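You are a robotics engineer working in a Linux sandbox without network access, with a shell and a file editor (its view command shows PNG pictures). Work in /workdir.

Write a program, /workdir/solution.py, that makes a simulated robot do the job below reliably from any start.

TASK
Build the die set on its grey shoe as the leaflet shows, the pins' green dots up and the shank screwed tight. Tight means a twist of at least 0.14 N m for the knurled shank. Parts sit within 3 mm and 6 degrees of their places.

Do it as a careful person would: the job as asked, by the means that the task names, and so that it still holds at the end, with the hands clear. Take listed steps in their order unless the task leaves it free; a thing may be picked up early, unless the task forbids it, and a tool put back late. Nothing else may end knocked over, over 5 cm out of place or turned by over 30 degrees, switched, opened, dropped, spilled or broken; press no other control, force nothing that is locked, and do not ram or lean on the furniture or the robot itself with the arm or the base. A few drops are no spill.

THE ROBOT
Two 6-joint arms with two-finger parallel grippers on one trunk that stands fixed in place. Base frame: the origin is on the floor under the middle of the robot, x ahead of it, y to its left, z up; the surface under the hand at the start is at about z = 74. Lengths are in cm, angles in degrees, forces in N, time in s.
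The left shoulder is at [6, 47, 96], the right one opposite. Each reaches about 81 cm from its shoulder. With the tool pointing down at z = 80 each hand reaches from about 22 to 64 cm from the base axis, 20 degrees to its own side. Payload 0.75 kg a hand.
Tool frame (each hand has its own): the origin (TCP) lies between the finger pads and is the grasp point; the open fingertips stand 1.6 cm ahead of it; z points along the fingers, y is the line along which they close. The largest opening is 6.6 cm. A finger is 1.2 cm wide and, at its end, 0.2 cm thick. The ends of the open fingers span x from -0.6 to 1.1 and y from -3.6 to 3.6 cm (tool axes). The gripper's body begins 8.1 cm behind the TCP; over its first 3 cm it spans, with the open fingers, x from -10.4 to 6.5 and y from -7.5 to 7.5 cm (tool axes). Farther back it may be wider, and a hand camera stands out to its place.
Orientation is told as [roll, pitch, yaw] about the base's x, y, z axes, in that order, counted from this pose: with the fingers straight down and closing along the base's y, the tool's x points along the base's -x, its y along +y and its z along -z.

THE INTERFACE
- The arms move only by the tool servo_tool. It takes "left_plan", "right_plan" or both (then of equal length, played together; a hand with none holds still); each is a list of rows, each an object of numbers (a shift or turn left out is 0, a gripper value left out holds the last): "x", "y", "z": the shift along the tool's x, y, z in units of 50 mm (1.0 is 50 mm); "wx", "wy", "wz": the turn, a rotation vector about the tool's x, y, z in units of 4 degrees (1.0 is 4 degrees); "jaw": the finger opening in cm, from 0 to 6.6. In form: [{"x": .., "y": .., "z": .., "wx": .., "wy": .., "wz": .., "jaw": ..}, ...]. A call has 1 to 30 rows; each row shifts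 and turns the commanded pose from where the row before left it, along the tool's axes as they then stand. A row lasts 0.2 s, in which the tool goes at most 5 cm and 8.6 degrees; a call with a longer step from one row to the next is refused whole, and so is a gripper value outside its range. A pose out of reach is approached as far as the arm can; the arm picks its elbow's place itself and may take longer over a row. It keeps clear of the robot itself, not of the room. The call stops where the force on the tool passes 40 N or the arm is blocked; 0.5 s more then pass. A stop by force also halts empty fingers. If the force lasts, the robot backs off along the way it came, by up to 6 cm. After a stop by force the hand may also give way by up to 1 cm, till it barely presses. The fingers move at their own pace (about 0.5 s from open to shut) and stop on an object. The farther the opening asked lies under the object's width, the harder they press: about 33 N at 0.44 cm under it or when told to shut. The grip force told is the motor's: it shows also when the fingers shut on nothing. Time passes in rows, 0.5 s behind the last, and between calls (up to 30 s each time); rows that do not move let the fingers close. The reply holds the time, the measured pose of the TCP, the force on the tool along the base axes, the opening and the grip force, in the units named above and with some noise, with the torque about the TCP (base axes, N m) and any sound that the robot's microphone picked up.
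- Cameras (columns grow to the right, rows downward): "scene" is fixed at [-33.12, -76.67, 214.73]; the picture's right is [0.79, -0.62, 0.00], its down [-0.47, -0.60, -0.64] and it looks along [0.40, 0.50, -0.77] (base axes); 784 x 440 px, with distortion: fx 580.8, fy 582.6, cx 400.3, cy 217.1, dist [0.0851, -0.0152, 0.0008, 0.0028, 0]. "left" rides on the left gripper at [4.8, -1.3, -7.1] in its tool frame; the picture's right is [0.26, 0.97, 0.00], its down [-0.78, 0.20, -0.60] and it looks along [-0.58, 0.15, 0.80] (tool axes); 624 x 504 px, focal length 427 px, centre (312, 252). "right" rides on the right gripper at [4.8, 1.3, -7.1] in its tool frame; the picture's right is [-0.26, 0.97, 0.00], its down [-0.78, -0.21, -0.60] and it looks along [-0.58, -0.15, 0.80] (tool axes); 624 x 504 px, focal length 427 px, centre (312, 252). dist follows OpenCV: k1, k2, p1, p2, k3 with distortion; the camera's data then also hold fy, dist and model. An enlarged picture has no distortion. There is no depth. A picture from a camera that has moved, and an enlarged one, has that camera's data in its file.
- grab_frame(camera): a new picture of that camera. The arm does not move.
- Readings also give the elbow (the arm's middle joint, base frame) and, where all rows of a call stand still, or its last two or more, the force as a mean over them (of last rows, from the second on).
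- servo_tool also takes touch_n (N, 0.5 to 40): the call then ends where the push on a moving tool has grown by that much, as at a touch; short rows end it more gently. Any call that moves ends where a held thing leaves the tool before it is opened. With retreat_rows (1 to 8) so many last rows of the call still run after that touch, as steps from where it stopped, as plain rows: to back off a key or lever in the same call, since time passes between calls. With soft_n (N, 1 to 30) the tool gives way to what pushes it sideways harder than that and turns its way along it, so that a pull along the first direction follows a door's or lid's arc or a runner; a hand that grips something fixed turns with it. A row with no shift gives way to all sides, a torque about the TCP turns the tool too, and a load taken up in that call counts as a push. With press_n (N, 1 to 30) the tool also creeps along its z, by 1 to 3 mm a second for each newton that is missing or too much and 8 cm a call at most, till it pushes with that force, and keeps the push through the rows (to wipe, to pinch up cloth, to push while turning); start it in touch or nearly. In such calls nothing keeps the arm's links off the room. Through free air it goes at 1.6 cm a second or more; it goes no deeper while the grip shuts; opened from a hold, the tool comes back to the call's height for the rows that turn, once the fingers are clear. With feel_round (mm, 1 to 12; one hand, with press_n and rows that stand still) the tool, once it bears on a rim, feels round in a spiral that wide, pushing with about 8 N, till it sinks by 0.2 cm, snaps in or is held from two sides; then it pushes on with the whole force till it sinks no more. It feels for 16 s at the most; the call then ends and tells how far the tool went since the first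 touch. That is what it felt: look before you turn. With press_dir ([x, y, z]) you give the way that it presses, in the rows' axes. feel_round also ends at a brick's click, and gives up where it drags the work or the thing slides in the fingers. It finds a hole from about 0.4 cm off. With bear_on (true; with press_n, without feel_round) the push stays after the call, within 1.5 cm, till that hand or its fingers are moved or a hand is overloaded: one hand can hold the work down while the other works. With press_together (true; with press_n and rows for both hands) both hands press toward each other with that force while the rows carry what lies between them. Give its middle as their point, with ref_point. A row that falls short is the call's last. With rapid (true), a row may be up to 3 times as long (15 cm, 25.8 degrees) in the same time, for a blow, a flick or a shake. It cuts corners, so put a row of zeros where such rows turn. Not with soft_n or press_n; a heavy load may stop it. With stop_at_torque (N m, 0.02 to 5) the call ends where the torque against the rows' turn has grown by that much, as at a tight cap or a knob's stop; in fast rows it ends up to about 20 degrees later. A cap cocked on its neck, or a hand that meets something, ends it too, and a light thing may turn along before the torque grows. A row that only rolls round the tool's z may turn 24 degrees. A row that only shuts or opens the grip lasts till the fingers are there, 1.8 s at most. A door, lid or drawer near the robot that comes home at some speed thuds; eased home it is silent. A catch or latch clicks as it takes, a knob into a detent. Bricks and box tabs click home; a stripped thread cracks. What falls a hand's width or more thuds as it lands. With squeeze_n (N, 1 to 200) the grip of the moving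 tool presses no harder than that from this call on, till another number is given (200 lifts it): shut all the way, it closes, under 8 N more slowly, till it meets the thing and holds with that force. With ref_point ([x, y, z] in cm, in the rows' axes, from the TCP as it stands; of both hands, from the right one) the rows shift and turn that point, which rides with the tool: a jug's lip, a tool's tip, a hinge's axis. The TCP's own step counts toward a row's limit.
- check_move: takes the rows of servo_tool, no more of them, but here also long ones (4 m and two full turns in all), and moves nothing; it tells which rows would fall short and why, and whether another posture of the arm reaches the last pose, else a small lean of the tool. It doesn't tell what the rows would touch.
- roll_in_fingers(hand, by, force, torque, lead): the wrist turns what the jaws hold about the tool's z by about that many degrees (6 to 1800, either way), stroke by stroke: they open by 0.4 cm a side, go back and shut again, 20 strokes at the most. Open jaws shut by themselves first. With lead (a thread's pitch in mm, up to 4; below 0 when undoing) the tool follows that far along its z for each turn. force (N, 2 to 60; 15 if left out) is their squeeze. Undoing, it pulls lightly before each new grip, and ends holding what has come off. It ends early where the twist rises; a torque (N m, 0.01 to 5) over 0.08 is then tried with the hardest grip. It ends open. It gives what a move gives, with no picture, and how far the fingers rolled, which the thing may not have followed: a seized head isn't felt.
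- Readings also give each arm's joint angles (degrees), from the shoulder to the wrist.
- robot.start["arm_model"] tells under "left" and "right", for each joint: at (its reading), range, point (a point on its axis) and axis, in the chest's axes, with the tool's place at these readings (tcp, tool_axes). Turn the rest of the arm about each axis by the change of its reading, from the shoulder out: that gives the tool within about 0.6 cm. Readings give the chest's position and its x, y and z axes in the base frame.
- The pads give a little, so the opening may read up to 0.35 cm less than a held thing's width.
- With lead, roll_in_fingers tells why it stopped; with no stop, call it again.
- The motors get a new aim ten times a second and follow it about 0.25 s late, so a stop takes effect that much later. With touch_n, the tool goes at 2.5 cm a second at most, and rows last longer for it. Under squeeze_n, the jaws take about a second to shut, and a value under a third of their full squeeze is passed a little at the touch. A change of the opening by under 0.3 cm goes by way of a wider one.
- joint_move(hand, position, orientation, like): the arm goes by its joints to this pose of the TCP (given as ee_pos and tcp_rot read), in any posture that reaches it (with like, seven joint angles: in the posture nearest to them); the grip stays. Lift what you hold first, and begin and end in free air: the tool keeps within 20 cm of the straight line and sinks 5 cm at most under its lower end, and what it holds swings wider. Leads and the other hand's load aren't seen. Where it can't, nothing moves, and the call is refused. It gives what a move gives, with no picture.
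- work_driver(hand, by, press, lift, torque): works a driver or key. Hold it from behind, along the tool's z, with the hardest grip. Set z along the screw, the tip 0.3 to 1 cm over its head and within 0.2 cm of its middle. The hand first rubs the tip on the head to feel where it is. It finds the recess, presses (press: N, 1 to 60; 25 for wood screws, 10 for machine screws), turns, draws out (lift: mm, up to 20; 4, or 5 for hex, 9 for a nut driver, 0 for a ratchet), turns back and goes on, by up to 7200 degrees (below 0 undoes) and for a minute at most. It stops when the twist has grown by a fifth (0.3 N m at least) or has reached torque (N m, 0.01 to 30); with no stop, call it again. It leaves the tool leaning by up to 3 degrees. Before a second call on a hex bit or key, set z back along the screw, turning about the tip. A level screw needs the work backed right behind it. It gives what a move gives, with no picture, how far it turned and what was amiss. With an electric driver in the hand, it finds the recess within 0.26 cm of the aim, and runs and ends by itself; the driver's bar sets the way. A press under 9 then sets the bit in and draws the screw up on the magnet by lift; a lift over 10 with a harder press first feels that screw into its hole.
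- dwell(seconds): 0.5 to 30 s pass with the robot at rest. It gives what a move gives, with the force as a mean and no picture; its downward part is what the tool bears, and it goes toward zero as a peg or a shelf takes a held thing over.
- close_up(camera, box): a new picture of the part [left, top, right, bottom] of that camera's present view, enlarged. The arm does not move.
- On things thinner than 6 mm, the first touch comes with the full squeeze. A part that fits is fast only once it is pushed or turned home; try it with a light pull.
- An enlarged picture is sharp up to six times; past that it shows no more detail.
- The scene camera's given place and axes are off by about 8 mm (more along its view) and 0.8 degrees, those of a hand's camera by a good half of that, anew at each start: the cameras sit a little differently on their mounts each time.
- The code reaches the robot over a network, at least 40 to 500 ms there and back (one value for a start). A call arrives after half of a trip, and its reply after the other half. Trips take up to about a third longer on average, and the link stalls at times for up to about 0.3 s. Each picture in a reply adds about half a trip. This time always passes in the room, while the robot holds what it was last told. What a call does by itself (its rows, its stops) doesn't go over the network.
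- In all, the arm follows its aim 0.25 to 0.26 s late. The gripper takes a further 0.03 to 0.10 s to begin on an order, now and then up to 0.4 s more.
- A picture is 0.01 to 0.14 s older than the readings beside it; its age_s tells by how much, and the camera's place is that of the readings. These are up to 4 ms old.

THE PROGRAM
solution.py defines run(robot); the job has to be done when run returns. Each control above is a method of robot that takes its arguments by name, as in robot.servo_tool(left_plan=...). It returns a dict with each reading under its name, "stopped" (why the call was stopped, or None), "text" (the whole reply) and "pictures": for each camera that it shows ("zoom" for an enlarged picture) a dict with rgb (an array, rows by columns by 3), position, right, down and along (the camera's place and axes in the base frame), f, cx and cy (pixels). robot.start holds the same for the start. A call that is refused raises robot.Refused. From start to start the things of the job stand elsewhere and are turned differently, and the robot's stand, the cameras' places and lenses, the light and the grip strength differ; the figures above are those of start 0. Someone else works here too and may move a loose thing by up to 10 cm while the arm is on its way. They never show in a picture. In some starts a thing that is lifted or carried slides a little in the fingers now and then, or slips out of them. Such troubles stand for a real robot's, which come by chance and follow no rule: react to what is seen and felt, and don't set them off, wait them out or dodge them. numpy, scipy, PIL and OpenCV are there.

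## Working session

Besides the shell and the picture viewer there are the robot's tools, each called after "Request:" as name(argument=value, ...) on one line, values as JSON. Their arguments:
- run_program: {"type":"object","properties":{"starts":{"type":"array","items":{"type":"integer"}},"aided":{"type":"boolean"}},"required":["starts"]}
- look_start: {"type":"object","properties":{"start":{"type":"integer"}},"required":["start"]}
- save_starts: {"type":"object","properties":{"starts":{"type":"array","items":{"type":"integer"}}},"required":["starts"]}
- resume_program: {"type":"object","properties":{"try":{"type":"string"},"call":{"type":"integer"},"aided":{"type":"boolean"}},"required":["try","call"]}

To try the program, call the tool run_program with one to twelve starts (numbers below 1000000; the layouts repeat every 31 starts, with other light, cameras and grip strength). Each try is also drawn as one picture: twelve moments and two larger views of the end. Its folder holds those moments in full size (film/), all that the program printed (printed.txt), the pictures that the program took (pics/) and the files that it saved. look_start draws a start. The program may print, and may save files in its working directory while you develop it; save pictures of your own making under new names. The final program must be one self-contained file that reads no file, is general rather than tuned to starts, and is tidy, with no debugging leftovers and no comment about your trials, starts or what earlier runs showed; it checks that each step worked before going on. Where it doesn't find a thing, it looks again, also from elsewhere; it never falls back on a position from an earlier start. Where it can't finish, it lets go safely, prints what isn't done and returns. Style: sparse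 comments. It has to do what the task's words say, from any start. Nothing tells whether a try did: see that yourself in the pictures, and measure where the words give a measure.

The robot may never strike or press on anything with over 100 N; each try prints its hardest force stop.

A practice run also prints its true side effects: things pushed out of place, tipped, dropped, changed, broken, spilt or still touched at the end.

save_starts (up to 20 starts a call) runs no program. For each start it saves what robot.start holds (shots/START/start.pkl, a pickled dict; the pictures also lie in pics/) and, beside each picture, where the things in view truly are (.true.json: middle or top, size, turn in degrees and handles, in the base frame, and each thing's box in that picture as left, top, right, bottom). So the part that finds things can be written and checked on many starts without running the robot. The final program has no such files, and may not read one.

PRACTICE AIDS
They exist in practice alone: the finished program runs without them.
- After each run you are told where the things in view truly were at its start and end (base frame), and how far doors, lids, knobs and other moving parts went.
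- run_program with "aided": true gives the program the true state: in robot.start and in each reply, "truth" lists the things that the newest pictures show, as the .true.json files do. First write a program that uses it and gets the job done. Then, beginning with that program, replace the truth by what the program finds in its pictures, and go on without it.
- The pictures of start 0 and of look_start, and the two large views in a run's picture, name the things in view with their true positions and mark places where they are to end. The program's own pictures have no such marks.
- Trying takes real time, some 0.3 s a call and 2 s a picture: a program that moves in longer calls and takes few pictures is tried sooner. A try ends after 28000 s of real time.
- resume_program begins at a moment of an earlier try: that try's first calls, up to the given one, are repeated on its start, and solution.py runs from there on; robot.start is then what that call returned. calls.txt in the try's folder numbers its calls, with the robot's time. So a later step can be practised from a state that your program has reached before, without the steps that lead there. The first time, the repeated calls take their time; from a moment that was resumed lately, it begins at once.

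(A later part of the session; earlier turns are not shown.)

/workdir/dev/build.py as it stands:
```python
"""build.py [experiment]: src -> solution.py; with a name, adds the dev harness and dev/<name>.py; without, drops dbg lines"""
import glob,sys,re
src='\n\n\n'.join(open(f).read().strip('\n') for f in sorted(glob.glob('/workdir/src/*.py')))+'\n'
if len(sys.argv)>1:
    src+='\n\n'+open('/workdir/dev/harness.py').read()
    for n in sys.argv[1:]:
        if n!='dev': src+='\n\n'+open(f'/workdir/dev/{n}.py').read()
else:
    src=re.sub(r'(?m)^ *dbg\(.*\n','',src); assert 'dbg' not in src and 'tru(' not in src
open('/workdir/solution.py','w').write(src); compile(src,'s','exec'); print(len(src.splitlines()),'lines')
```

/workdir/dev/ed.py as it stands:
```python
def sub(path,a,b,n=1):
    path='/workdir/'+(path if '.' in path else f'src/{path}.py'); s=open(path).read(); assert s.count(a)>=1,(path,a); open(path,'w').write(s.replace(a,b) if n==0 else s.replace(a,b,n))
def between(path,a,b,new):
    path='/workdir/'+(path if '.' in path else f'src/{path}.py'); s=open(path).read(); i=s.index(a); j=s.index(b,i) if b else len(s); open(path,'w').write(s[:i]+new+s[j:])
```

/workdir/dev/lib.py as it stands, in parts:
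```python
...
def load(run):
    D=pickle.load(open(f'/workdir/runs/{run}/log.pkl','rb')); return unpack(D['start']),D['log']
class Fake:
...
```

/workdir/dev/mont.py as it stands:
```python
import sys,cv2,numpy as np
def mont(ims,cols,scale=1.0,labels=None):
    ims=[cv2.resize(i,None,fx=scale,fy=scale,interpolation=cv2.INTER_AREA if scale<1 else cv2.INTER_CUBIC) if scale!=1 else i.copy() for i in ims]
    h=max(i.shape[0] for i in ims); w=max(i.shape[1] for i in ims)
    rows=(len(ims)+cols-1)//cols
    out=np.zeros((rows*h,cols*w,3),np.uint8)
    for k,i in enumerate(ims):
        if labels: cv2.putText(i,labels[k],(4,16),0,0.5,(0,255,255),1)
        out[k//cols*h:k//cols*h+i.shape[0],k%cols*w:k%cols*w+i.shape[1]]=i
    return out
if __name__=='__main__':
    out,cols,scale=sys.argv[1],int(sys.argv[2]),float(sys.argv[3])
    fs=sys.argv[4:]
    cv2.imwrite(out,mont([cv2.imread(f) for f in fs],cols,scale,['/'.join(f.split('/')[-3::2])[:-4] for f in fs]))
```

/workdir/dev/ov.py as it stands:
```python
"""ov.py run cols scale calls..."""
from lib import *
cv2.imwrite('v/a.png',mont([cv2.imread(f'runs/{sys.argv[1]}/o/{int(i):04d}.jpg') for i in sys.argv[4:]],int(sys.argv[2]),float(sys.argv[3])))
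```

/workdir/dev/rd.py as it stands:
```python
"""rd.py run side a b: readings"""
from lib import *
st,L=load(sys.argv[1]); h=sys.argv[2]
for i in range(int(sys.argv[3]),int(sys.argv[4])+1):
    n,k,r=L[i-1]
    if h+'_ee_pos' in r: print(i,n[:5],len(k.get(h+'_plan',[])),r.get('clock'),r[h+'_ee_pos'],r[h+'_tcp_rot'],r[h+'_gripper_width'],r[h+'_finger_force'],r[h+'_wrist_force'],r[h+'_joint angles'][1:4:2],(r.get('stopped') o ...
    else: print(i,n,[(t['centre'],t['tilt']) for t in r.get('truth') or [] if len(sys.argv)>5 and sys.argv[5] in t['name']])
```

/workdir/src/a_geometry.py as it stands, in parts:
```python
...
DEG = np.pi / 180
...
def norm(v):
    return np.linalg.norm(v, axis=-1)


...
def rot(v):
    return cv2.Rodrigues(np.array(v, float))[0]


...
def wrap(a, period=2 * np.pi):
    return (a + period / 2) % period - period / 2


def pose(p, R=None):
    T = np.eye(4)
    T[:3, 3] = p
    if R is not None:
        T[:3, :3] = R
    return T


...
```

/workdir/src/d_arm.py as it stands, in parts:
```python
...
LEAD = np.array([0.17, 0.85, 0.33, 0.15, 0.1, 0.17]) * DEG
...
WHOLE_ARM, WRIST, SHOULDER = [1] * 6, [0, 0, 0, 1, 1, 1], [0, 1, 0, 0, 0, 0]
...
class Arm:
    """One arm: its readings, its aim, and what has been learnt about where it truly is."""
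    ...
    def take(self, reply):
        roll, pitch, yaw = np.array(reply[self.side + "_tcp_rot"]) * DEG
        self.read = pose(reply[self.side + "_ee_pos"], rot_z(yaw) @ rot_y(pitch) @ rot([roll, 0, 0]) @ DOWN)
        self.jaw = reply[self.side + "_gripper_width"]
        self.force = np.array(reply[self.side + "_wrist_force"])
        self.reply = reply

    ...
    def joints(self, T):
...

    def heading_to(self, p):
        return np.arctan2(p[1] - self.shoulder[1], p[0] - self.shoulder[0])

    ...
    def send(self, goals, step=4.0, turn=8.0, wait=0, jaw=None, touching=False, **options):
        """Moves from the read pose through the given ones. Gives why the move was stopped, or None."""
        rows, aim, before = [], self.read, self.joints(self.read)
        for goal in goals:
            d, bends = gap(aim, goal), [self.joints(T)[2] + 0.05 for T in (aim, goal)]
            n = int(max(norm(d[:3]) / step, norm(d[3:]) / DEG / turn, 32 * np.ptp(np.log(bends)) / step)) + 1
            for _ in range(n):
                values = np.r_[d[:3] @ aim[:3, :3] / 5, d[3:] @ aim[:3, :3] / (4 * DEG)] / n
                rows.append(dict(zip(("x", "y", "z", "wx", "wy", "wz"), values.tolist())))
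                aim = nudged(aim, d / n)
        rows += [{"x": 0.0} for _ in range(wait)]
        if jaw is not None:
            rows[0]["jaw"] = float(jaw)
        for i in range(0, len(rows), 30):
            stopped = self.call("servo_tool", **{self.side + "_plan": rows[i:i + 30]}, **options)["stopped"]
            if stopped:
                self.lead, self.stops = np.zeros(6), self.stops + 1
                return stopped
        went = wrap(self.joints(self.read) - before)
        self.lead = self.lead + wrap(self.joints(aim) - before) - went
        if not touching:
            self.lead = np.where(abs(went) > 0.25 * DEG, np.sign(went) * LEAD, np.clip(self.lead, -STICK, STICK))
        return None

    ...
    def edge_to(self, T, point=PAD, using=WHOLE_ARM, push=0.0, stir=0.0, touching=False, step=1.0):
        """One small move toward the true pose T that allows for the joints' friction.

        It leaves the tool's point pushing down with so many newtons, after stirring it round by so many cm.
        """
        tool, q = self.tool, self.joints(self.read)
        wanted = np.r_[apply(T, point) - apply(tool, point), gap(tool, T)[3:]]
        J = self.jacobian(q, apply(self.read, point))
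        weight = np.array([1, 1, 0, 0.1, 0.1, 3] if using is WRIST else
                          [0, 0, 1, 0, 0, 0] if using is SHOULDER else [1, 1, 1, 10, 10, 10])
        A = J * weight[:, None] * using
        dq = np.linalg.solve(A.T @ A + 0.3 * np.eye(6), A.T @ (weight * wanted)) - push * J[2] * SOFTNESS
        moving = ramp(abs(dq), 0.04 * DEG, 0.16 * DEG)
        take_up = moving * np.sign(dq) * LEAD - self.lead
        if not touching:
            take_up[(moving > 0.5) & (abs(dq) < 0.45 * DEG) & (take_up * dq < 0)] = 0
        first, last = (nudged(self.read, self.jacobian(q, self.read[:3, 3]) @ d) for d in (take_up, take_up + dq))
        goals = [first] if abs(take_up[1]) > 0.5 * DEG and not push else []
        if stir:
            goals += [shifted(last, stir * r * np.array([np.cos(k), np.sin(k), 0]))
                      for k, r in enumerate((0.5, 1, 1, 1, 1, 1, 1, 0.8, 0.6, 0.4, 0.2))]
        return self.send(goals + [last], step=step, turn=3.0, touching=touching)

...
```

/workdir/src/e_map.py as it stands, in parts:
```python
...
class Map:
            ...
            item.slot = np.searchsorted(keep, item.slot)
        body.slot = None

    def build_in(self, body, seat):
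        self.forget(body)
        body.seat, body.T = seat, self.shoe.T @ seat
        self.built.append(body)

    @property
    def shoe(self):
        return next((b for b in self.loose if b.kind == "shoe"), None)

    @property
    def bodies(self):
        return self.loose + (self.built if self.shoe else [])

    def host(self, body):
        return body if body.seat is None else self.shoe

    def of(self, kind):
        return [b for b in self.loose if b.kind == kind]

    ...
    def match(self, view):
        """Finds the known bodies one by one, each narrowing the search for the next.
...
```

View /workdir/runs/029_start176/film.png

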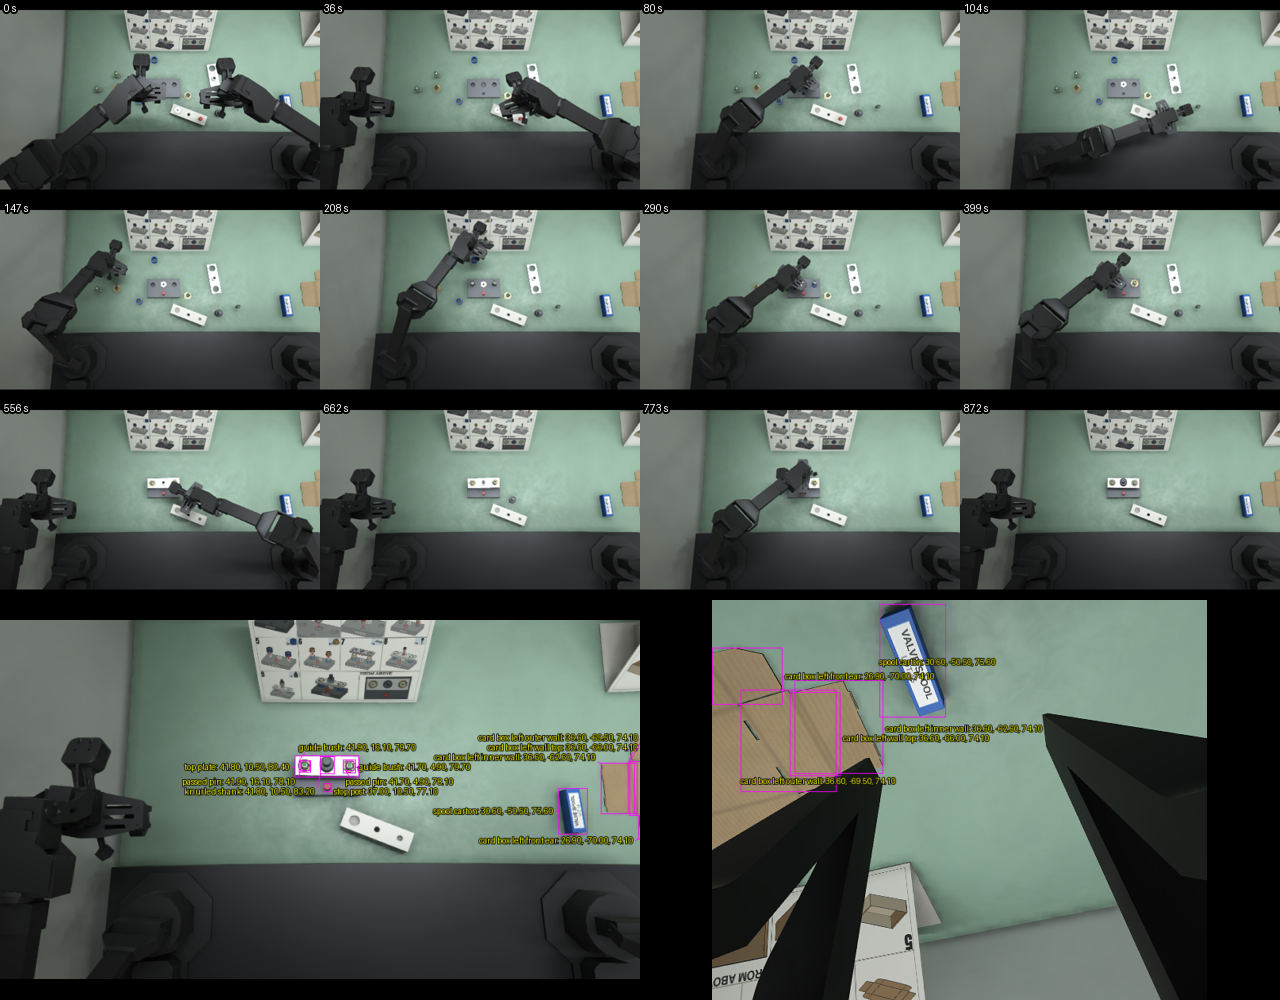

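```bash
cd /workdir; cat dev/yaws.py; python3 dev/yaws.py 029 | cut -c1-220; python3 dev/rd.py 029_start160 left 284 298 | cut -c1-150 | awk 'NR%2'; grep -E "===== bush" runs/029_start160/dbg.txt; cd dev; python3 - <<'E'
from lib import *
import re
C=collections.Counter()
for r in glob.glob('/workdir/runs/029*'):
    st,L=load(os.path.basename(r))
    for i,(n,k,x) in enumerate(L):
        for l in x['text'].split('\n'):
            if not re.match(r'(clock|left_|right_|chest|truth|mean)',l) and 'pics/' not in l: C[r[-3:]+' '+re.sub(r'[\d.]+','#',l)[:150]]+=1
for k,v in sorted(C.items()): print(v,k)
E
```

```text
from lib import *
for run in sorted(sum((glob.glob(f'runs/{a}*') for a in sys.argv[1:]),[])):
    st,L=load(run[5:]); Y=[]; tq=[]
    for n,k,r in L:
        for t in r.get('truth') or []:
            if 'shank' in t['name'] and 83<t['centre'][2]<84 and n=='grab_frame' and t['tilt']<2: Y.append(t['yaw'])
        if n=='dwell': tq.append(r['left_torque'][2])
        if 'torque grew' in (r.get('stopped') or ''): tq.append(100+r['left_torque'][2]); tq+=tq[-1:]*2
    if Y: print(run[5:],[int(y) for y in Y[-11:]],np.array(tq).reshape(-1,3).mean(1).round(2))
029_start155 [114, 114, 114, 114, -146, -45, 55, 154, -104, 108, 99] [99.79 -0.    0.14  0.23  0.29  0.3 ]
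029_start157 [-124, -124, -124, -124, -24, 77, 177, -82, 19, -123, -136] [99.91  0.02  0.2   0.22  0.26  0.3   0.31]
029_start160 [163, 163, 163, 163, -97, 3, 105, -156, -56, 177, 167] [99.93  0.01  0.13  0.22  0.27  0.27]
029_start161 [-124, -124, -23, 78, 178, -80, 20, -126, -131, -134, -137] [99.91  0.    0.11  0.3  99.75 -0.03  0.15  0.28]
029_start168 [-85, -85, -85, -85, 16, 115, -145, -43, 57, -73, -83] [99.86 -0.01  0.19  0.26  0.25  0.25]
029_start175 [-165, -165, -165, -165, -64, 35, 139, -122, -21, -151, -166] [99.9   0.03  0.17  0.2   0.21  0.26  0.31  0.33]
029_start176 [71, 71, 71, 71, 170, -89, 13, 113, -146, 84, 71] [99.75  0.03  0.12  0.18  0.24  0.24  0.25]
284 servo 2 323.2 [26.79, 45.56, 77.45] [2.2, 0.1, -4.9] 4.61 0.2 [6.1, -0.3, -4.8] [6.6, 150.8] 
286 servo 3 325.4 [26.69, 45.31, 76.77] [1.7, 0.1, -5.5] 4.61 0.0 [0.9, -0.2, -4.8] [8.4, 151.1] 
288 servo 2 327.3 [26.75, 45.3, 76.79] [1.7, -0.1, -5.3] 4.61 0.2 [1.1, -0.3, -6.1] [8.3, 151.0] 
290 servo 2 329.2 [26.7, 45.34, 76.72] [1.9, 0.1, -5.1] 4.61 0.1 [0.4, 1.4, -6.8] [8.5, 151.0] 
292 servo 2 331.1 [26.7, 45.3, 76.73] [1.6, 0.2, -5.0] 4.61 0.1 [0.1, -1.3, -5.8] [8.5, 151.0] 
294 servo 2 333.1 [26.91, 45.44, 76.86] [1.9, -0.4, -5.0] 4.61 0.1 [4.9, -1.3, -5.0] [8.1, 151.0] 
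296 servo 2 335.1 [26.72, 45.43, 76.74] [2.0, 0.1, -4.8] 4.61 0.1 [1.9, -0.3, -5.5] [8.4, 151.0] 
298 servo 3 337.4 [26.74, 45.53, 80.22] [2.2, -0.2, -4.6] 4.61 0.0 [0.2, -0.7, -5.5] [-0.7, 150.3] 
[243] ===== bush left 0  0.0 [25.88 29.03] 0 -> [42.22  9.96 78.7 ] 0 2
[277] ===== bush left 0  0.0 [26.44 45.76] 0 -> [42.2  21.14 78.7 ] 0 1
[298] ===== bush left 0  0.0 [26.51 45.84] 0 -> [42.2  21.14 78.7 ] 0 1
[319] ===== bush left 0  0.0 [26.5  45.84] 0 -> [42.21 21.13 78.69] 0 3
1 155 left hand out of reach, approached as far as the arm can: row # (row #: joint #, # at its end (# is at the shoulder); short by # cm and # degrees)
1 155 left joints allow a turn about the tool's z of: [#, #]
380 155 left joints allow a turn about the tool's z of: [#, -#]
89 155 right joints allow a turn about the tool's z of: [#, -#]
1 155 stopped in row # (left hand): the torque grew by the amount asked; the commanded pose is now the measured one
1 155 stopped in row # (right hand): the held thing left the tool; the commanded pose is now the measured one
138 155 taken
363 157 left joints allow a turn about the tool's z of: [#, -#]
45 157 right joints allow a turn about the tool's z of: [#, -#]
1 157 stopped in row # (left hand): the torque grew by the amount asked; the commanded pose is now the measured one
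112 157 taken
414 160 left joints allow a turn about the tool's z of: [#, -#]
43 160 right joints allow a turn about the tool's z of: [#, -#]
1 160 stopped in row # (left hand): the torque grew by the amount asked; the commanded pose is now the measured one
116 160 taken
376 161 left joints allow a turn about the tool's z of: [#, -#]
76 161 right joints allow a turn about the tool's z of: [#, -#]
2 161 stopped in row # (left hand): the torque grew by the amount asked; the commanded pose is now the measured one
124 161 taken
318 168 left joints allow a turn about the tool's z of: [#, -#]
116 168 right joints allow a turn about the tool's z of: [#, -#]
1 168 stopped in row # (left hand): the torque grew by the amount asked; the commanded pose is now the measured one
119 168 taken
366 175 left joints allow a turn about the tool's z of: [#, -#]
24 175 right joints allow a turn about the tool's z of: [#, -#]
1 175 stopped in row # (left hand): the torque grew by the amount asked; the commanded pose is now the measured one
106 175 taken
364 176 left joints allow a turn about the tool's z of: [#, -#]
64 176 right joints allow a turn about the tool's z of: [#, -#]
1 176 stopped in row # (left hand): the torque grew by the amount asked; the commanded pose is now the measured one
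119 176 taken
```

```bash
cd /workdir/dev; python3 - <<'E'
from lib import *
st,L=load('029_start155'); print(st['arm_model']['left']['range'])
for i,(n,k,x) in enumerate(L):
    if 'at its end' in x['text']: print(i+1,x['left_joint angles'],x['left_ee_pos'],[l for l in x['text'].split('\n') if 'its end' in l])
st,L=load('029_start160'); arm=Arm(Fake(st),'left')
for i in list(range(280,292))+list(range(320,332)):
    n,k,r=L[i-1]
    if 'left_plan' not in k: continue
    aim=arm.read; q0=arm.joints(aim); p0=aim[:3,3]
    for w in k['left_plan']: aim=aim@pose(np.array([w.get(a,0) for a in 'xyz'])*5,rot(np.array([w.get('w'+a,0) for a in 'xyz'])*4*DEG))
    arm.take(r)
    print(i,'cmd',np.round((arm.joints(aim)-q0)/DEG,2)[[1,2,4]],np.round(aim[:3,3]-p0,2),'went',np.round((arm.joints(arm.read)-q0)/DEG,2)[[1,2,4]],arm.read[:3,3],arm.force,r['left_joint angles'][3])
E
cd ..; python3 dev/ov.py 029_start160 3 0.55 279 282 303 321 324 325; ls runs/029_start160/o | sed -n '55,72p' | tr '\n' ' '
```

```text
[[-175.0, 175.0], [-104.0, 70.0], [0.0, 0.0], [2.0, 178.0], [-175.0, 175.0], [-105.0, 126.0], [-175.0, 175.0]]
449 [55.1, 71.1, 0.0, 27.7, 2.5, 126.5, 5.2] [31.64, 9.06, 81.5] ['left hand out of reach, approached as far as the arm can: row 10 (row 10: joint 2, 5 at its end (1 is at the shoulder); short by 0.3 cm and 0.0 degrees)']
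280 cmd [ 0.72  8.38 -4.97] [-1.05  0.65 -4.79] went [ -0.99  68.69 -65.85] [26.17 45.91 78.29] [ 0.4 -0.3  2.8] 150.2
281 cmd [-3.41  0.49 -0.77] [ 0.84 -0.44  1.1 ] went [-2.2   0.09 -0.44] [26.88 45.57 79.05] [ 5.5 -0.9 -3.9] 150.3
283 cmd [ 6.02  0.01 -3.99] [-0.5   0.23 -2.21] went [ 4.9   0.33 -4.55] [26.66 45.62 77.18] [ 2.4 -0.6  3.1] 150.6
284 cmd [-1.96  0.46 -0.31] [ 0.31 -0.3   0.61] went [-0.85  0.19 -0.06] [26.79 45.56 77.45] [ 6.1 -0.3 -4.8] 150.8
285 cmd [ 4.14  0.11 -1.65] [-0.91  0.03 -1.51] went [ 3.17  0.24 -1.63] [26.09 45.56 76.26] [ 3.  -0.3  3.1] 151.1
286 cmd [-2.32 -0.43 -0.52] [ 1.3  -0.22  0.92] went [-1.44 -0.   -0.39] [26.69 45.31 76.77] [ 0.9 -0.2 -4.8] 151.1
287 cmd [ 2.41 -0.17  0.31] [-0.75  0.35 -0.82] went [ 1.53 -0.02 -0.05] [26.24 45.61 76.23] [-3.4  0.   2.8] 151.1
288 cmd [-2.48  0.3  -0.3 ] [ 0.65 -0.37  0.84] went [-1.59  0.04 -0.09] [26.75 45.3  76.79] [ 1.1 -0.3 -6.1] 151.0
289 cmd [ 2.45 -0.31  0.31] [-0.65  0.33 -0.82] went [ 1.48 -0.01 -0.06] [26.3  45.58 76.26] [-2.5 -0.2  1.8] 151.0
290 cmd [-2.37  0.18  0.15] [ 0.57 -0.32  0.82] went [-1.27 -0.03  0.11] [26.7  45.34 76.72] [ 0.4  1.4 -6.8] 151.0
291 cmd [ 2.23 -0.11  0.19] [-0.72  0.27 -0.78] went [1.17 0.02 0.22] [26.23 45.51 76.3 ] [-2.8  0.1  3. ] 151.0
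320 cmd [-6.14 -1.08  7.87] [0.21 0.41 2.5 ] went [-16.32  -1.6   16.95] [26.36 45.86 82.64] [ 0.   0.  -4.8] 149.5
322 cmd [ 11.26   1.3  -10.03] [-0.57  0.2  -4.4 ] went [10.16  0.1  -9.  ] [26.73 45.89 78.89] [ 1.5 -0.6  3.5] 149.5
323 cmd [-2.44  0.84 -1.45] [ 0.49 -0.33  0.68] went [-1.18  0.74 -1.45] [26.98 45.73 79.14] [ 5.6 -0.6 -3.9] 150.3
324 cmd [ 0.94 -0.63  1.02] [-0.16 -0.04 -0.2 ] went [0.07 0.   0.48] [26.74 45.68 79.1 ] [-2.9 -0.1  0.5] 150.3
326 cmd [ 5.3   0.98 -4.62] [-0.84 -0.06 -2.12] went [ 4.91  0.59 -4.42] [26.28 45.59 77.19] [ 2.8 -0.4  3.7] 150.9
327 cmd [ 1.49  0.15 -2.44] [ 0.22  0.03 -0.58] went [ 1.62  0.08 -2.11] [26.4  45.56 76.58] [ 1.2 -1.6  4.2] 151.0
328 cmd [-0.82 -0.4  -0.27] [ 0.68 -0.21  0.37] went [-0.02 -0.04 -0.18] [26.48 45.47 76.59] [ 2.2 -0.2 -4.8] 151.0
329 cmd [0. 0. 0.] [0. 0. 0.] went [-0.03 -0.04  0.08] [26.5  45.46 76.61] [-2.4  0.9  0. ] 150.9
330 cmd [-9.84 -1.29 10.11] [ 0.52 -0.04  3.9 ] went [-9.52 -0.74  9.43] [26.73 45.4  80.25] [-1.1 -0.1 -8.4] 150.2
0303.jpg 0321.jpg 0325.jpg 0331.jpg 0333.jpg 0336.jpg 0350.jpg 0354.jpg 0357.jpg 0359.jpg 0364.jpg 0366.jpg 0369.jpg 0374.jpg 0378.jpg 0382.jpg 0385.jpg 0390.jpg [ WARN:0@0.110] global loadsave.cpp:275 findDecoder imread_('runs/029_start160/o/0324.jpg'): can't open/read file: check file path/integrity
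Traceback (most recent call last):
  File "/workdir/dev/ov.py", line 3, in <module>
    cv2.imwrite('v/a.png',mont([cv2.imread(f'runs/{sys.argv[1]}/o/{int(i):04d}.jpg') for i in sys.argv[4:]],int(sys.argv[2]),float(sys.argv[3])))
                          ~~~~^^^^^^^^^^^^^^^^^^^^^^^^^^^^^^^^^^^^^^^^^^^^^^^^^^^^^^^^^^^^^^^^^^^^^^^^^^^^^^^^^^^^^^^^^^^^^^^^^^^^^^^^^^^^^^^^^^
  File "/workdir/dev/mont.py", line 3, in mont
    ims=[cv2.resize(i,None,fx=scale,fy=scale,interpolation=cv2.INTER_AREA if scale<1 else cv2.INTER_CUBIC) if scale!=1 else i.copy() for i in ims]
         ~~~~~~~~~~^^^^^^^^^^^^^^^^^^^^^^^^^^^^^^^^^^^^^^^^^^^^^^^^^^^^^^^^^^^^^^^^^^^^^^^^^^^^^^^^^^^^^^^
cv2.error: OpenCV(4.12.0) /io/opencv/modules/imgproc/src/resize.cpp:4208: error: (-215:Assertion failed) !ssize.empty() in function 'resize'
```

```bash
cd /workdir/dev; cat > band.py <<'E'
from lib import *
R=[]
for run in sorted(glob.glob('/workdir/runs/029*')+glob.glob('/workdir/runs/026*')):
  st,L=load(os.path.basename(run))
  for side in ('left','right'):
    arm=Arm(Fake(st),side); prev=np.zeros(6)
    for n,k,r in L:
        if side+'_plan' not in k: continue
        aim=arm.read; q0=arm.joints(aim)
        for w in k[side+'_plan']: aim=aim@pose(np.array([w.get(a,0) for a in 'xyz'])*5,rot(np.array([w.get('w'+a,0) for a in 'xyz'])*4*DEG))
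        arm.take(r); cmd=wrap(arm.joints(aim)-q0)/DEG; went=wrap(arm.joints(arm.read)-q0)/DEG
        for j in range(6):
            if prev[j]*went[j]<0 and abs(prev[j])>.4 and .3<abs(went[j])<4 and r[side+'_finger_force']<2 and abs(cmd).max()<8:
                R.append((int(run[-3:])+.5*(side=='right'),j,norm(arm.read[:2,3]-arm.shoulder[:2]),(cmd[j]-went[j])*np.sign(went[j])/2))
        prev=went
R=np.array(R)
for j in range(6):
    A=R[R[:,1]==j]; print(j,LEAD[j]/DEG,[f'{a}:{np.median(A[(A[:,2]>a)&(A[:,2]<a+10),3]):.2f}±{np.std(A[(A[:,2]>a)&(A[:,2]<a+10),3]):.2f}({((A[:,2]>a)&(A[:,2]<a+10)).sum()})' for a in range(15,75,10) if ((A[:,2]>a)&(A[:,2]<a+10)).sum()>1])
A=R[R[:,1]==1]; c=np.polyfit(A[:,2],A[:,3],1); print(c)
print([round(np.median(A[A[:,0]==s,3]/np.polyval(c,A[A[:,0]==s,2])),2).item() for s in np.unique(A[:,0])])
E
python3 band.py
```

```text
0 0.17 ['15:0.06±0.07(6)', '25:0.05±0.04(12)', '35:0.10±0.07(8)', '45:0.07±0.06(30)', '55:0.08±0.07(24)']
1 0.85 ['15:0.49±0.07(30)', '25:0.65±0.07(40)', '35:0.75±0.07(38)', '45:0.83±0.10(51)', '55:0.86±0.19(25)']
2 0.33 ['15:0.03±0.16(3)', '25:0.29±0.11(3)', '35:0.25±0.21(20)', '45:0.24±0.21(67)', '55:0.11±0.26(126)', '65:0.20±0.25(5)']
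3 0.15 ['15:0.08±0.22(15)', '25:0.02±0.20(19)', '35:0.11±0.13(40)', '45:0.07±0.09(85)', '55:0.08±0.06(71)', '65:0.07±0.09(10)']
4 0.1 ['15:0.15±0.12(2)', '25:0.08±0.13(13)', '35:-0.07±0.07(4)', '45:0.03±0.15(39)', '55:-0.03±0.21(80)', '65:0.00±0.21(9)']
5 0.17 ['15:0.08±0.22(19)', '25:-0.06±0.23(26)', '35:0.06±0.15(47)', '45:0.02±0.21(108)', '55:0.07±0.15(82)', '65:0.10±0.08(12)']
[0.009 0.355]
[1.04, 1.07, 0.96, 0.95, 0.99, 1.01, 1.01, 0.99, 1.01, 1.11, 0.95, 1.18, 1.19, 0.91, 1.13, 1.01]
```

```bash
cd /workdir/dev; python3 - <<'E'
from ed import *
sub('d_arm','''    def heading_to(self, p):''','''    @property
    def drag(self):
        """The joints' leads in this posture: the shoulder's friction grows as the arm reaches out."""
        return LEAD * np.where(SHOULDER, np.sqrt(norm(self.read[:2, 3] - self.shoulder[:2]) / 52), 1)

    def heading_to(self, p):''')
sub('d_arm','np.sign(went) * LEAD','np.sign(went) * self.drag')
sub('d_arm','np.sign(dq) * LEAD','np.sign(dq) * self.drag')
E
cd ..; python3 dev/build.py dev
```

```text
1958 lines
```

Request:
run_program(starts=[177,178,180,182,183,184,185], aided=true)

```text
start 177: the program ran to its end; ended at 767 s after 530 calls; force stops 0; side effects: none; picture: runs/030_start177/film.png
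truly, at the start (base frame, cm): passed pin middle [50.2, -1.0, 77.6], turned -123.0 degrees; die spring middle [39.2, 41.9, 75.1], turned 92.0 degrees; guide bush middle [31.5, 42.8, 75.0], turned -40.0 degrees; passed pin middle [61.4, 20.2, 77.6], turned 60.0 degrees; die spring middle [39.2, 33.3, 75.1], turned 96.0 degrees; guide bush middle [34.4, 25.0, 75.0], turned -47.0 degrees; die button middle [40.9, -5.2, 78.1], turned -101.0 degrees; stop post middle [38.6, -16.9, 78.6], turned -101.0 degrees; top plate middle [50.5, -15.5, 75.1], turned 77.0 degrees; round punch middle [28.1, -7.5, 76.4], turned -25.0 degrees; knurled shank middle [33.0, 14.3, 76.4], turned -142.0 degrees; punch holder middle [39.7, -11.1, 76.0], turned -101.0 degrees; die shoe middle [45.1, 10.5, 75.2], turned -90.0 degrees
truly, at the end (base frame, cm): passed pin middle [46.7, 4.9, 78.1], turned -121.0 degrees; guide bush middle [46.8, 16.1, 79.7], turned -68.0 degrees; passed pin middle [46.8, 16.1, 78.1], turned 50.0 degrees; die spring middle [46.8, 4.9, 77.6], turned 66.0 degrees; guide bush middle [46.7, 5.0, 79.7], turned -51.0 degrees; top plate middle [46.8, 10.6, 80.4], turned 89.0 degrees; knurled shank middle [46.8, 10.6, 83.2], turned -126.0 degrees; spool carton middle [35.6, -50.5, 75.6], turned -87.0 degrees; card box left inner wall middle [41.6, -62.6, 74.1], turned to 0.0 degrees (shut 90.0, open 0.0); card box left front ear middle [31.9, -70.0, 74.1], turned to 0.0 degrees (shut 90.0, open 0.0); card box left wall top middle [41.6, -66.0, 74.1], turned to 0.0 degrees (shut 90.0, open 0.0); card box left outer wall middle [41.6, -69.5, 74.1], turned to 0.0 degrees (shut 90.0, open 0.0)
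truly, parts that move: card box left inner wall turns from 90 (shut) to 0 (open) degrees: 0 at the start, 0 to 0 on the way, 0 at the end; card box left wall top turns from 90 (shut) to 0 (open) degrees: 0 at the start, 0 to 0 on the way, 0 at the end; card box left outer wall turns from 90 (shut) to 0 (open) degrees: 0 at the start, 0 to 0 on the way, 0 at the end; card box left front ear turns from 90 (shut) to 0 (open) degrees: 0 at the start, 0 to 0 on the way, 0 at the end
The die set is built and its shank is tight.

start 178: the program ran to its end; ended at 2032 s after 1565 calls; force stops 1, the hardest at 40 N; side effects: ds plate is still touched; picture: runs/030_start178/film.png
truly, at the start (base frame, cm): passed pin middle [37.4, -5.4, 77.6], turned -117.0 degrees; die spring middle [55.2, 42.9, 75.1], turned -14.0 degrees; guide bush middle [33.6, 4.0, 75.0], turned 100.0 degrees; passed pin middle [59.0, 2.4, 77.6], turned 134.0 degrees; die spring middle [55.7, 31.3, 75.1], turned 127.0 degrees; guide bush middle [44.1, 37.4, 75.0], turned 113.0 degrees; die button middle [28.0, -8.1, 78.1], turned -83.0 degrees; stop post middle [29.4, -20.0, 78.6], turned -83.0 degrees; top plate middle [49.9, -25.6, 75.1], turned 7.0 degrees; round punch middle [32.2, 15.9, 76.4], turned 96.0 degrees; knurled shank middle [45.0, -4.5, 76.4], turned 140.0 degrees; punch holder middle [28.7, -14.1, 76.0], turned -83.0 degrees; die shoe middle [45.1, 10.5, 75.2], turned -90.0 degrees; spool carton middle [35.6, -50.5, 75.6], turned -87.0 degrees
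truly, at the end (base frame, cm): passed pin middle [46.8, 4.9, 78.1], turned -110.0 degrees; die spring middle [46.8, 4.9, 77.6], turned -63.0 degrees; guide bush middle [46.8, 4.9, 79.7], turned 91.0 degrees; passed pin middle [46.8, 16.1, 78.1], turned 131.0 degrees; die spring middle [46.8, 16.2, 77.6], turned 65.0 degrees; guide bush middle [46.8, 16.1, 79.7], turned 86.0 degrees; die button middle [46.8, 10.5, 76.6], turned -57.0 degrees; stop post middle [42.0, 10.5, 77.1], turned -61.0 degrees; top plate middle [25.8, 46.1, 108.2], turned -179.0 degrees; round punch middle [32.2, 15.9, 76.4], turned 96.0 degrees; knurled shank middle [45.0, -4.5, 76.4], turned 140.0 degrees; spool carton middle [35.6, -50.5, 75.6], turned -87.0 degrees; card box left inner wall middle [41.6, -62.6, 74.1], turned to 0.0 degrees (shut 90.0, open 0.0); card box left wall top middle [41.6, -66.0, 74.1], turned to 0.0 degrees (shut 90.0, open 0.0); card box left front ear middle [31.9, -70.0, 74.1], turned to 0.0 degrees (shut 90.0, open 0.0); punch holder middle [28.8, -14.0, 76.0], turned -85.0 degrees
truly, parts that move: card box left inner wall turns from 90 (shut) to 0 (open) degrees: 0 at the start, 0 to 0 on the way, 0 at the end; card box left front ear turns from 90 (shut) to 0 (open) degrees: 0 at the start, 0 to 0 on the way, 0 at the end; card box left wall top turns from 90 (shut) to 0 (open) degrees: 0 at the start, 0 to 0 on the way, 0 at the end; card box left outer wall turns from 90 (shut) to 0 (open) degrees: 0 at the start, 0 to 0 on the way, 0 at the end
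Stopped, as the plate did not get to its place: there is no room to put the plate down. Not done: plate, punch, shank, tightening the shank.
Could not put a part down: there is no room to put the plate down

start 180: the program ran to its end; ended at 1326 s after 326 calls; force stops 0; side effects: none; picture: runs/030_start180/film.png
truly, at the start (base frame, cm): passed pin middle [53.9, 7.0, 77.6], turned 100.0 degrees; die spring middle [27.0, 19.9, 75.1], turned -141.0 degrees; guide bush middle [57.4, 35.1, 75.0], turned 6.0 degrees; passed pin middle [28.8, 48.9, 77.6], turned 89.0 degrees; die spring middle [30.3, 37.5, 75.1], turned -42.0 degrees; guide bush middle [48.2, 43.7, 75.0], turned -141.0 degrees; die button middle [31.5, -0.2, 78.1], turned -93.0 degrees; stop post middle [30.9, -12.2, 78.6], turned -93.0 degrees; top plate middle [50.2, -9.6, 75.1], turned -72.0 degrees; round punch middle [58.8, -2.5, 76.4], turned 98.0 degrees; knurled shank middle [24.4, 11.9, 76.4], turned -128.0 degrees; punch holder middle [31.2, -6.2, 76.0], turned -93.0 degrees; die shoe middle [40.1, 15.5, 75.2], turned -90.0 degrees; leaflet middle [72.3, 15.3, 87.3], turned -90.0 degrees
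truly, at the end (base frame, cm): passed pin middle [53.9, 7.0, 77.6], turned 100.0 degrees; die spring middle [27.0, 19.9, 75.1], turned -141.0 degrees; guide bush middle [57.4, 35.1, 75.0], turned 6.0 degrees; passed pin middle [28.8, 48.9, 77.6], turned 89.0 degrees; die spring middle [30.3, 37.5, 75.1], turned -42.0 degrees; guide bush middle [48.2, 43.7, 75.0], turned -141.0 degrees; die button middle [31.6, -0.3, 78.1], turned -93.0 degrees; stop post middle [30.9, -12.2, 78.6], turned -93.0 degrees; top plate middle [50.2, -9.6, 75.1], turned -72.0 degrees; round punch middle [58.8, -2.5, 76.4], turned 98.0 degrees; knurled shank middle [24.4, 11.9, 76.4], turned -128.0 degrees; spool carton middle [30.6, -45.5, 75.6], turned -87.0 degrees; card box left inner wall middle [36.6, -57.6, 74.1], turned to 0.0 degrees (shut 90.0, open 0.0); card box left wall top middle [36.6, -61.0, 74.1], turned to 0.0 degrees (shut 90.0, open 0.0); card box left front ear middle [26.9, -65.0, 74.1], turned to 0.0 degrees (shut 90.0, open 0.0); card box left outer wall middle [36.6, -64.5, 74.1], turned to 0.0 degrees (shut 90.0, open 0.0)
truly, parts that move: card box left inner wall turns from 90 (shut) to 0 (open) degrees: 0 at the start, 0 to 0 on the way, 0 at the end; card box left wall top turns from 90 (shut) to 0 (open) degrees: 0 at the start, 0 to 0 on the way, 0 at the end; card box left outer wall turns from 90 (shut) to 0 (open) degrees: 0 at the start, 0 to 0 on the way, 0 at the end; card box left back ear turns from 90 (shut) to 0 (open) degrees: 0 at the start, 0 to 0 on the way, 0 at the end; card box left front ear turns from 90 (shut) to 0 (open) degrees: 0 at the start, 0 to 0 on the way, 0 at the end
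Stopped, as the button did not get to its place: the button is not where it was. Not done: button, post, pin, pin, spring, spring, bush, bush, plate, punch, shank, tightening the shank.

start 182: the program ran to its end; ended at 1010 s after 634 calls; force stops 0; side effects: none; picture: runs/030_start182/film.png
truly, at the start (base frame, cm): passed pin middle [36.3, 11.8, 77.6], turned 173.0 degrees; die spring middle [48.6, 27.0, 75.1], turned -167.0 degrees; guide bush middle [37.0, 34.4, 75.0], turned -139.0 degrees; passed pin middle [54.4, 25.6, 77.6], turned 122.0 degrees; die spring middle [30.9, 19.1, 75.1], turned 127.0 degrees; guide bush middle [43.9, 47.5, 75.0], turned -13.0 degrees; die button middle [38.1, -7.9, 78.1], turned -94.0 degrees; stop post middle [37.3, -19.9, 78.6], turned -94.0 degrees; top plate middle [56.6, -22.4, 75.1], turned -73.0 degrees; round punch middle [29.0, -2.4, 76.4], turned 1.0 degrees; knurled shank middle [38.9, -32.3, 76.4], turned -116.0 degrees; punch holder middle [37.7, -13.9, 76.0], turned -94.0 degrees; die shoe middle [45.1, 10.5, 75.2], turned -90.0 degrees; spool carton middle [35.6, -50.5, 75.6], turned -87.0 degrees; leaflet middle [69.3, 9.3, 87.3], turned -87.0 degrees
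truly, at the end (base frame, cm): passed pin middle [46.9, 16.1, 78.1], turned -177.0 degrees; guide bush middle [46.9, 16.1, 79.7], turned -160.0 degrees; passed pin middle [46.7, 4.9, 78.1], turned 103.0 degrees; guide bush middle [46.7, 4.9, 79.7], turned -69.0 degrees; stop post middle [42.0, 10.5, 77.1], turned -50.0 degrees; top plate middle [46.8, 10.5, 80.4], turned -92.0 degrees; knurled shank middle [46.8, 10.5, 83.2], turned -52.0 degrees; spool carton middle [35.6, -50.5, 75.6], turned -87.0 degrees; card box left inner wall middle [41.6, -62.6, 74.1], turned to 0.0 degrees (shut 90.0, open 0.0); card box left front ear middle [31.9, -70.0, 74.1], turned to 0.0 degrees (shut 90.0, open 0.0); card box left wall top middle [41.6, -66.0, 74.1], turned to 0.0 degrees (shut 90.0, open 0.0); card box left outer wall middle [41.6, -69.5, 74.1], turned to 0.0 degrees (shut 90.0, open 0.0)
truly, parts that move: card box left inner wall turns from 90 (shut) to 0 (open) degrees: 0 at the start, 0 to 0 on the way, 0 at the end; card box left front ear turns from 90 (shut) to 0 (open) degrees: 0 at the start, 0 to 0 on the way, 0 at the end; card box left wall top turns from 90 (shut) to 0 (open) degrees: 0 at the start, 0 to 0 on the way, 0 at the end; card box left outer wall turns from 90 (shut) to 0 (open) degrees: 0 at the start, 0 to 0 on the way, 0 at the end
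The die set is built and its shank is tight.

start 183: the program ran to its end; ended at 770 s after 565 calls; force stops 0; side effects: none; picture: runs/030_start183/film.png
truly, at the start (base frame, cm): passed pin middle [65.0, 24.9, 77.6], turned 83.0 degrees; die spring middle [53.9, 25.4, 75.1], turned -26.0 degrees; guide bush middle [26.4, 10.5, 75.0], turned 79.0 degrees; passed pin middle [55.7, 11.2, 77.6], turned -154.0 degrees; die spring middle [43.1, 32.7, 75.1], turned 87.0 degrees; guide bush middle [44.1, 26.0, 75.0], turned -26.0 degrees; die button middle [34.9, -8.7, 78.1], turned -91.0 degrees; stop post middle [34.7, -20.7, 78.6], turned -91.0 degrees; top plate middle [56.1, -12.9, 75.1], turned -103.0 degrees; round punch middle [44.6, -0.6, 76.4], turned -7.0 degrees; knurled shank middle [55.9, 19.2, 76.4], turned 127.0 degrees; punch holder middle [34.8, -14.7, 76.0], turned -91.0 degrees; die shoe middle [45.1, 10.5, 75.2], turned -90.0 degrees
truly, at the end (base frame, cm): passed pin middle [46.8, 4.9, 78.1], turned 53.0 degrees; guide bush middle [46.9, 16.1, 79.7], turned 97.0 degrees; passed pin middle [46.8, 16.1, 78.1], turned -154.0 degrees; guide bush middle [46.7, 4.9, 79.7], turned -46.0 degrees; top plate middle [46.8, 10.5, 80.4], turned -91.0 degrees; knurled shank middle [46.8, 10.5, 83.2], turned 104.0 degrees; spool carton middle [35.6, -50.5, 75.6], turned -87.0 degrees; card box left inner wall middle [41.6, -62.6, 74.1], turned to 0.0 degrees (shut 90.0, open 0.0); card box left front ear middle [31.9, -70.0, 74.1], turned to 0.0 degrees (shut 90.0, open 0.0); card box left wall top middle [41.6, -66.0, 74.1], turned to 0.0 degrees (shut 90.0, open 0.0); card box left outer wall middle [41.6, -69.5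, 74.1], turned to 0.0 degrees (shut 90.0, open 0.0)
truly, parts that move: card box left inner wall turns from 90 (shut) to 0 (open) degrees: 0 at the start, 0 to 0 on the way, 0 at the end; card box left front ear turns from 90 (shut) to 0 (open) degrees: 0 at the start, 0 to 0 on the way, 0 at the end; card box left wall top turns from 90 (shut) to 0 (open) degrees: 0 at the start, 0 to 0 on the way, 0 at the end; card box left outer wall turns from 90 (shut) to 0 (open) degrees: 0 at the start, 0 to 0 on the way, 0 at the end
The die set is built and its shank is tight.

start 184: the program ran to its end; ended at 780 s after 585 calls; force stops 0; side effects: none; picture: runs/030_start184/film.png
truly, at the start (base frame, cm): passed pin middle [30.9, 38.2, 77.6], turned -75.0 degrees; die spring middle [52.5, 8.0, 75.1], turned -58.0 degrees; guide bush middle [53.2, 19.9, 75.0], turned 131.0 degrees; passed pin middle [46.0, 35.8, 77.6], turned -145.0 degrees; die spring middle [45.7, 43.2, 75.1], turned 8.0 degrees; guide bush middle [47.6, 28.7, 75.0], turned 112.0 degrees; die button middle [24.8, 0.8, 78.1], turned -84.0 degrees; stop post middle [26.0, -11.1, 78.6], turned -84.0 degrees; top plate middle [47.9, -4.2, 75.1], turned 96.0 degrees; round punch middle [39.0, 3.6, 76.4], turned 53.0 degrees; knurled shank middle [54.2, -20.0, 76.4], turned -165.0 degrees; punch holder middle [25.4, -5.1, 76.0], turned -84.0 degrees; die shoe middle [40.1, 15.5, 75.2], turned -90.0 degrees
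truly, at the end (base frame, cm): passed pin middle [41.8, 21.1, 78.1], turned -93.0 degrees; guide bush middle [41.7, 9.9, 79.7], turned 112.0 degrees; passed pin middle [41.8, 9.9, 78.1], turned -175.0 degrees; guide bush middle [41.9, 21.1, 79.7], turned 89.0 degrees; stop post middle [37.0, 15.5, 77.1], turned -60.0 degrees; top plate middle [41.8, 15.5, 80.4], turned 89.0 degrees; knurled shank middle [41.8, 15.5, 83.2], turned -127.0 degrees; spool carton middle [30.6, -45.5, 75.6], turned -87.0 degrees; card box left inner wall middle [36.6, -57.6, 74.1], turned to 0.0 degrees (shut 90.0, open 0.0); card box left wall top middle [36.6, -61.0, 74.1], turned to 0.0 degrees (shut 90.0, open 0.0); card box left front ear middle [26.9, -65.0, 74.1], turned to 0.0 degrees (shut 90.0, open 0.0); card box left outer wall middle [36.6, -64.5, 74.1], turned to 0.0 degrees (shut 90.0, open 0.0); card box left back ear middle [46.3, -65.0, 74.1], turned to 0.0 degrees (shut 90.0, open 0.0)
truly, parts that move: card box left inner wall turns from 90 (shut) to 0 (open) degrees: 0 at the start, 0 to 0 on the way, 0 at the end; card box left wall top turns from 90 (shut) to 0 (open) degrees: 0 at the start, 0 to 0 on the way, 0 at the end; card box left front ear turns from 90 (shut) to 0 (open) degrees: 0 at the start, 0 to 0 on the way, 0 at the end; card box left outer wall turns from 90 (shut) to 0 (open) degrees: 0 at the start, 0 to 0 on the way, 0 at the end; card box left back ear turns from 90 (shut) to 0 (open) degrees: 0 at the start, 0 to 0 on the way, 0 at the end
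The die set is built and its shank is tight.

start 185: the program ran to its end; ended at 719 s after 500 calls; force stops 0; side effects: none; picture: runs/030_start185/film.png
truly, at the start (base frame, cm): passed pin middle [22.7, 9.8, 77.6], turned -2.0 degrees; die spring middle [23.8, 22.7, 75.1], turned -169.0 degrees; guide bush middle [21.9, 31.3, 75.0], turned 88.0 degrees; passed pin middle [30.8, 42.4, 77.6], turned 137.0 degrees; die spring middle [31.9, 28.2, 75.1], turned -140.0 degrees; guide bush middle [30.3, 18.5, 75.0], turned 145.0 degrees; die button middle [44.6, -4.4, 78.1], turned -110.0 degrees; stop post middle [40.5, -15.6, 78.6], turned -110.0 degrees; top plate middle [53.0, 30.1, 75.1], turned 94.0 degrees; round punch middle [39.3, -25.0, 76.4], turned -2.0 degrees; knurled shank middle [53.5, 7.8, 76.4], turned 10.0 degrees; punch holder middle [42.6, -10.0, 76.0], turned -110.0 degrees; die shoe middle [40.1, 15.5, 75.2], turned -90.0 degrees; leaflet middle [69.8, 28.4, 87.3], turned -96.0 degrees
truly, at the end (base frame, cm): passed pin middle [41.8, 9.9, 78.1], turned -12.0 degrees; guide bush middle [41.9, 21.1, 79.7], turned 74.0 degrees; passed pin middle [41.9, 21.1, 78.1], turned 105.0 degrees; guide bush middle [41.7, 9.9, 79.7], turned 147.0 degrees; stop post middle [37.0, 15.5, 77.1], turned -80.0 degrees; top plate middle [41.8, 15.5, 80.4], turned 89.0 degrees; knurled shank middle [41.8, 15.5, 83.2], turned 9.0 degrees; spool carton middle [30.6, -45.5, 75.6], turned -87.0 degrees; card box left inner wall middle [36.6, -57.6, 74.1], turned to 0.0 degrees (shut 90.0, open 0.0); card box left wall top middle [36.6, -61.0, 74.1], turned to 0.0 degrees (shut 90.0, open 0.0); card box left front ear middle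 [26.9, -65.0, 74.1], turned to 0.0 degrees (shut 90.0, open 0.0); card box left outer wall middle [36.6, -64.5, 74.1], turned to 0.0 degrees (shut 90.0, open 0.0); card box left back ear middle [46.3, -65.0, 74.1], turned to 0.0 degrees (shut 90.0, open 0.0)
truly, parts that move: card box left inner wall turns from 90 (shut) to 0 (open) degrees: 0 at the start, 0 to 0 on the way, 0 at the end; card box left wall top turns from 90 (shut) to 0 (open) degrees: 0 at the start, 0 to 0 on the way, 0 at the end; card box left front ear turns from 90 (shut) to 0 (open) degrees: 0 at the start, 0 to 0 on the way, 0 at the end; card box left outer wall turns from 90 (shut) to 0 (open) degrees: 0 at the start, 0 to 0 on the way, 0 at the end; card box left back ear turns from 90 (shut) to 0 (open) degrees: 0 at the start, 0 to 0 on the way, 0 at the end
The die set is built and its shank is tight.
```

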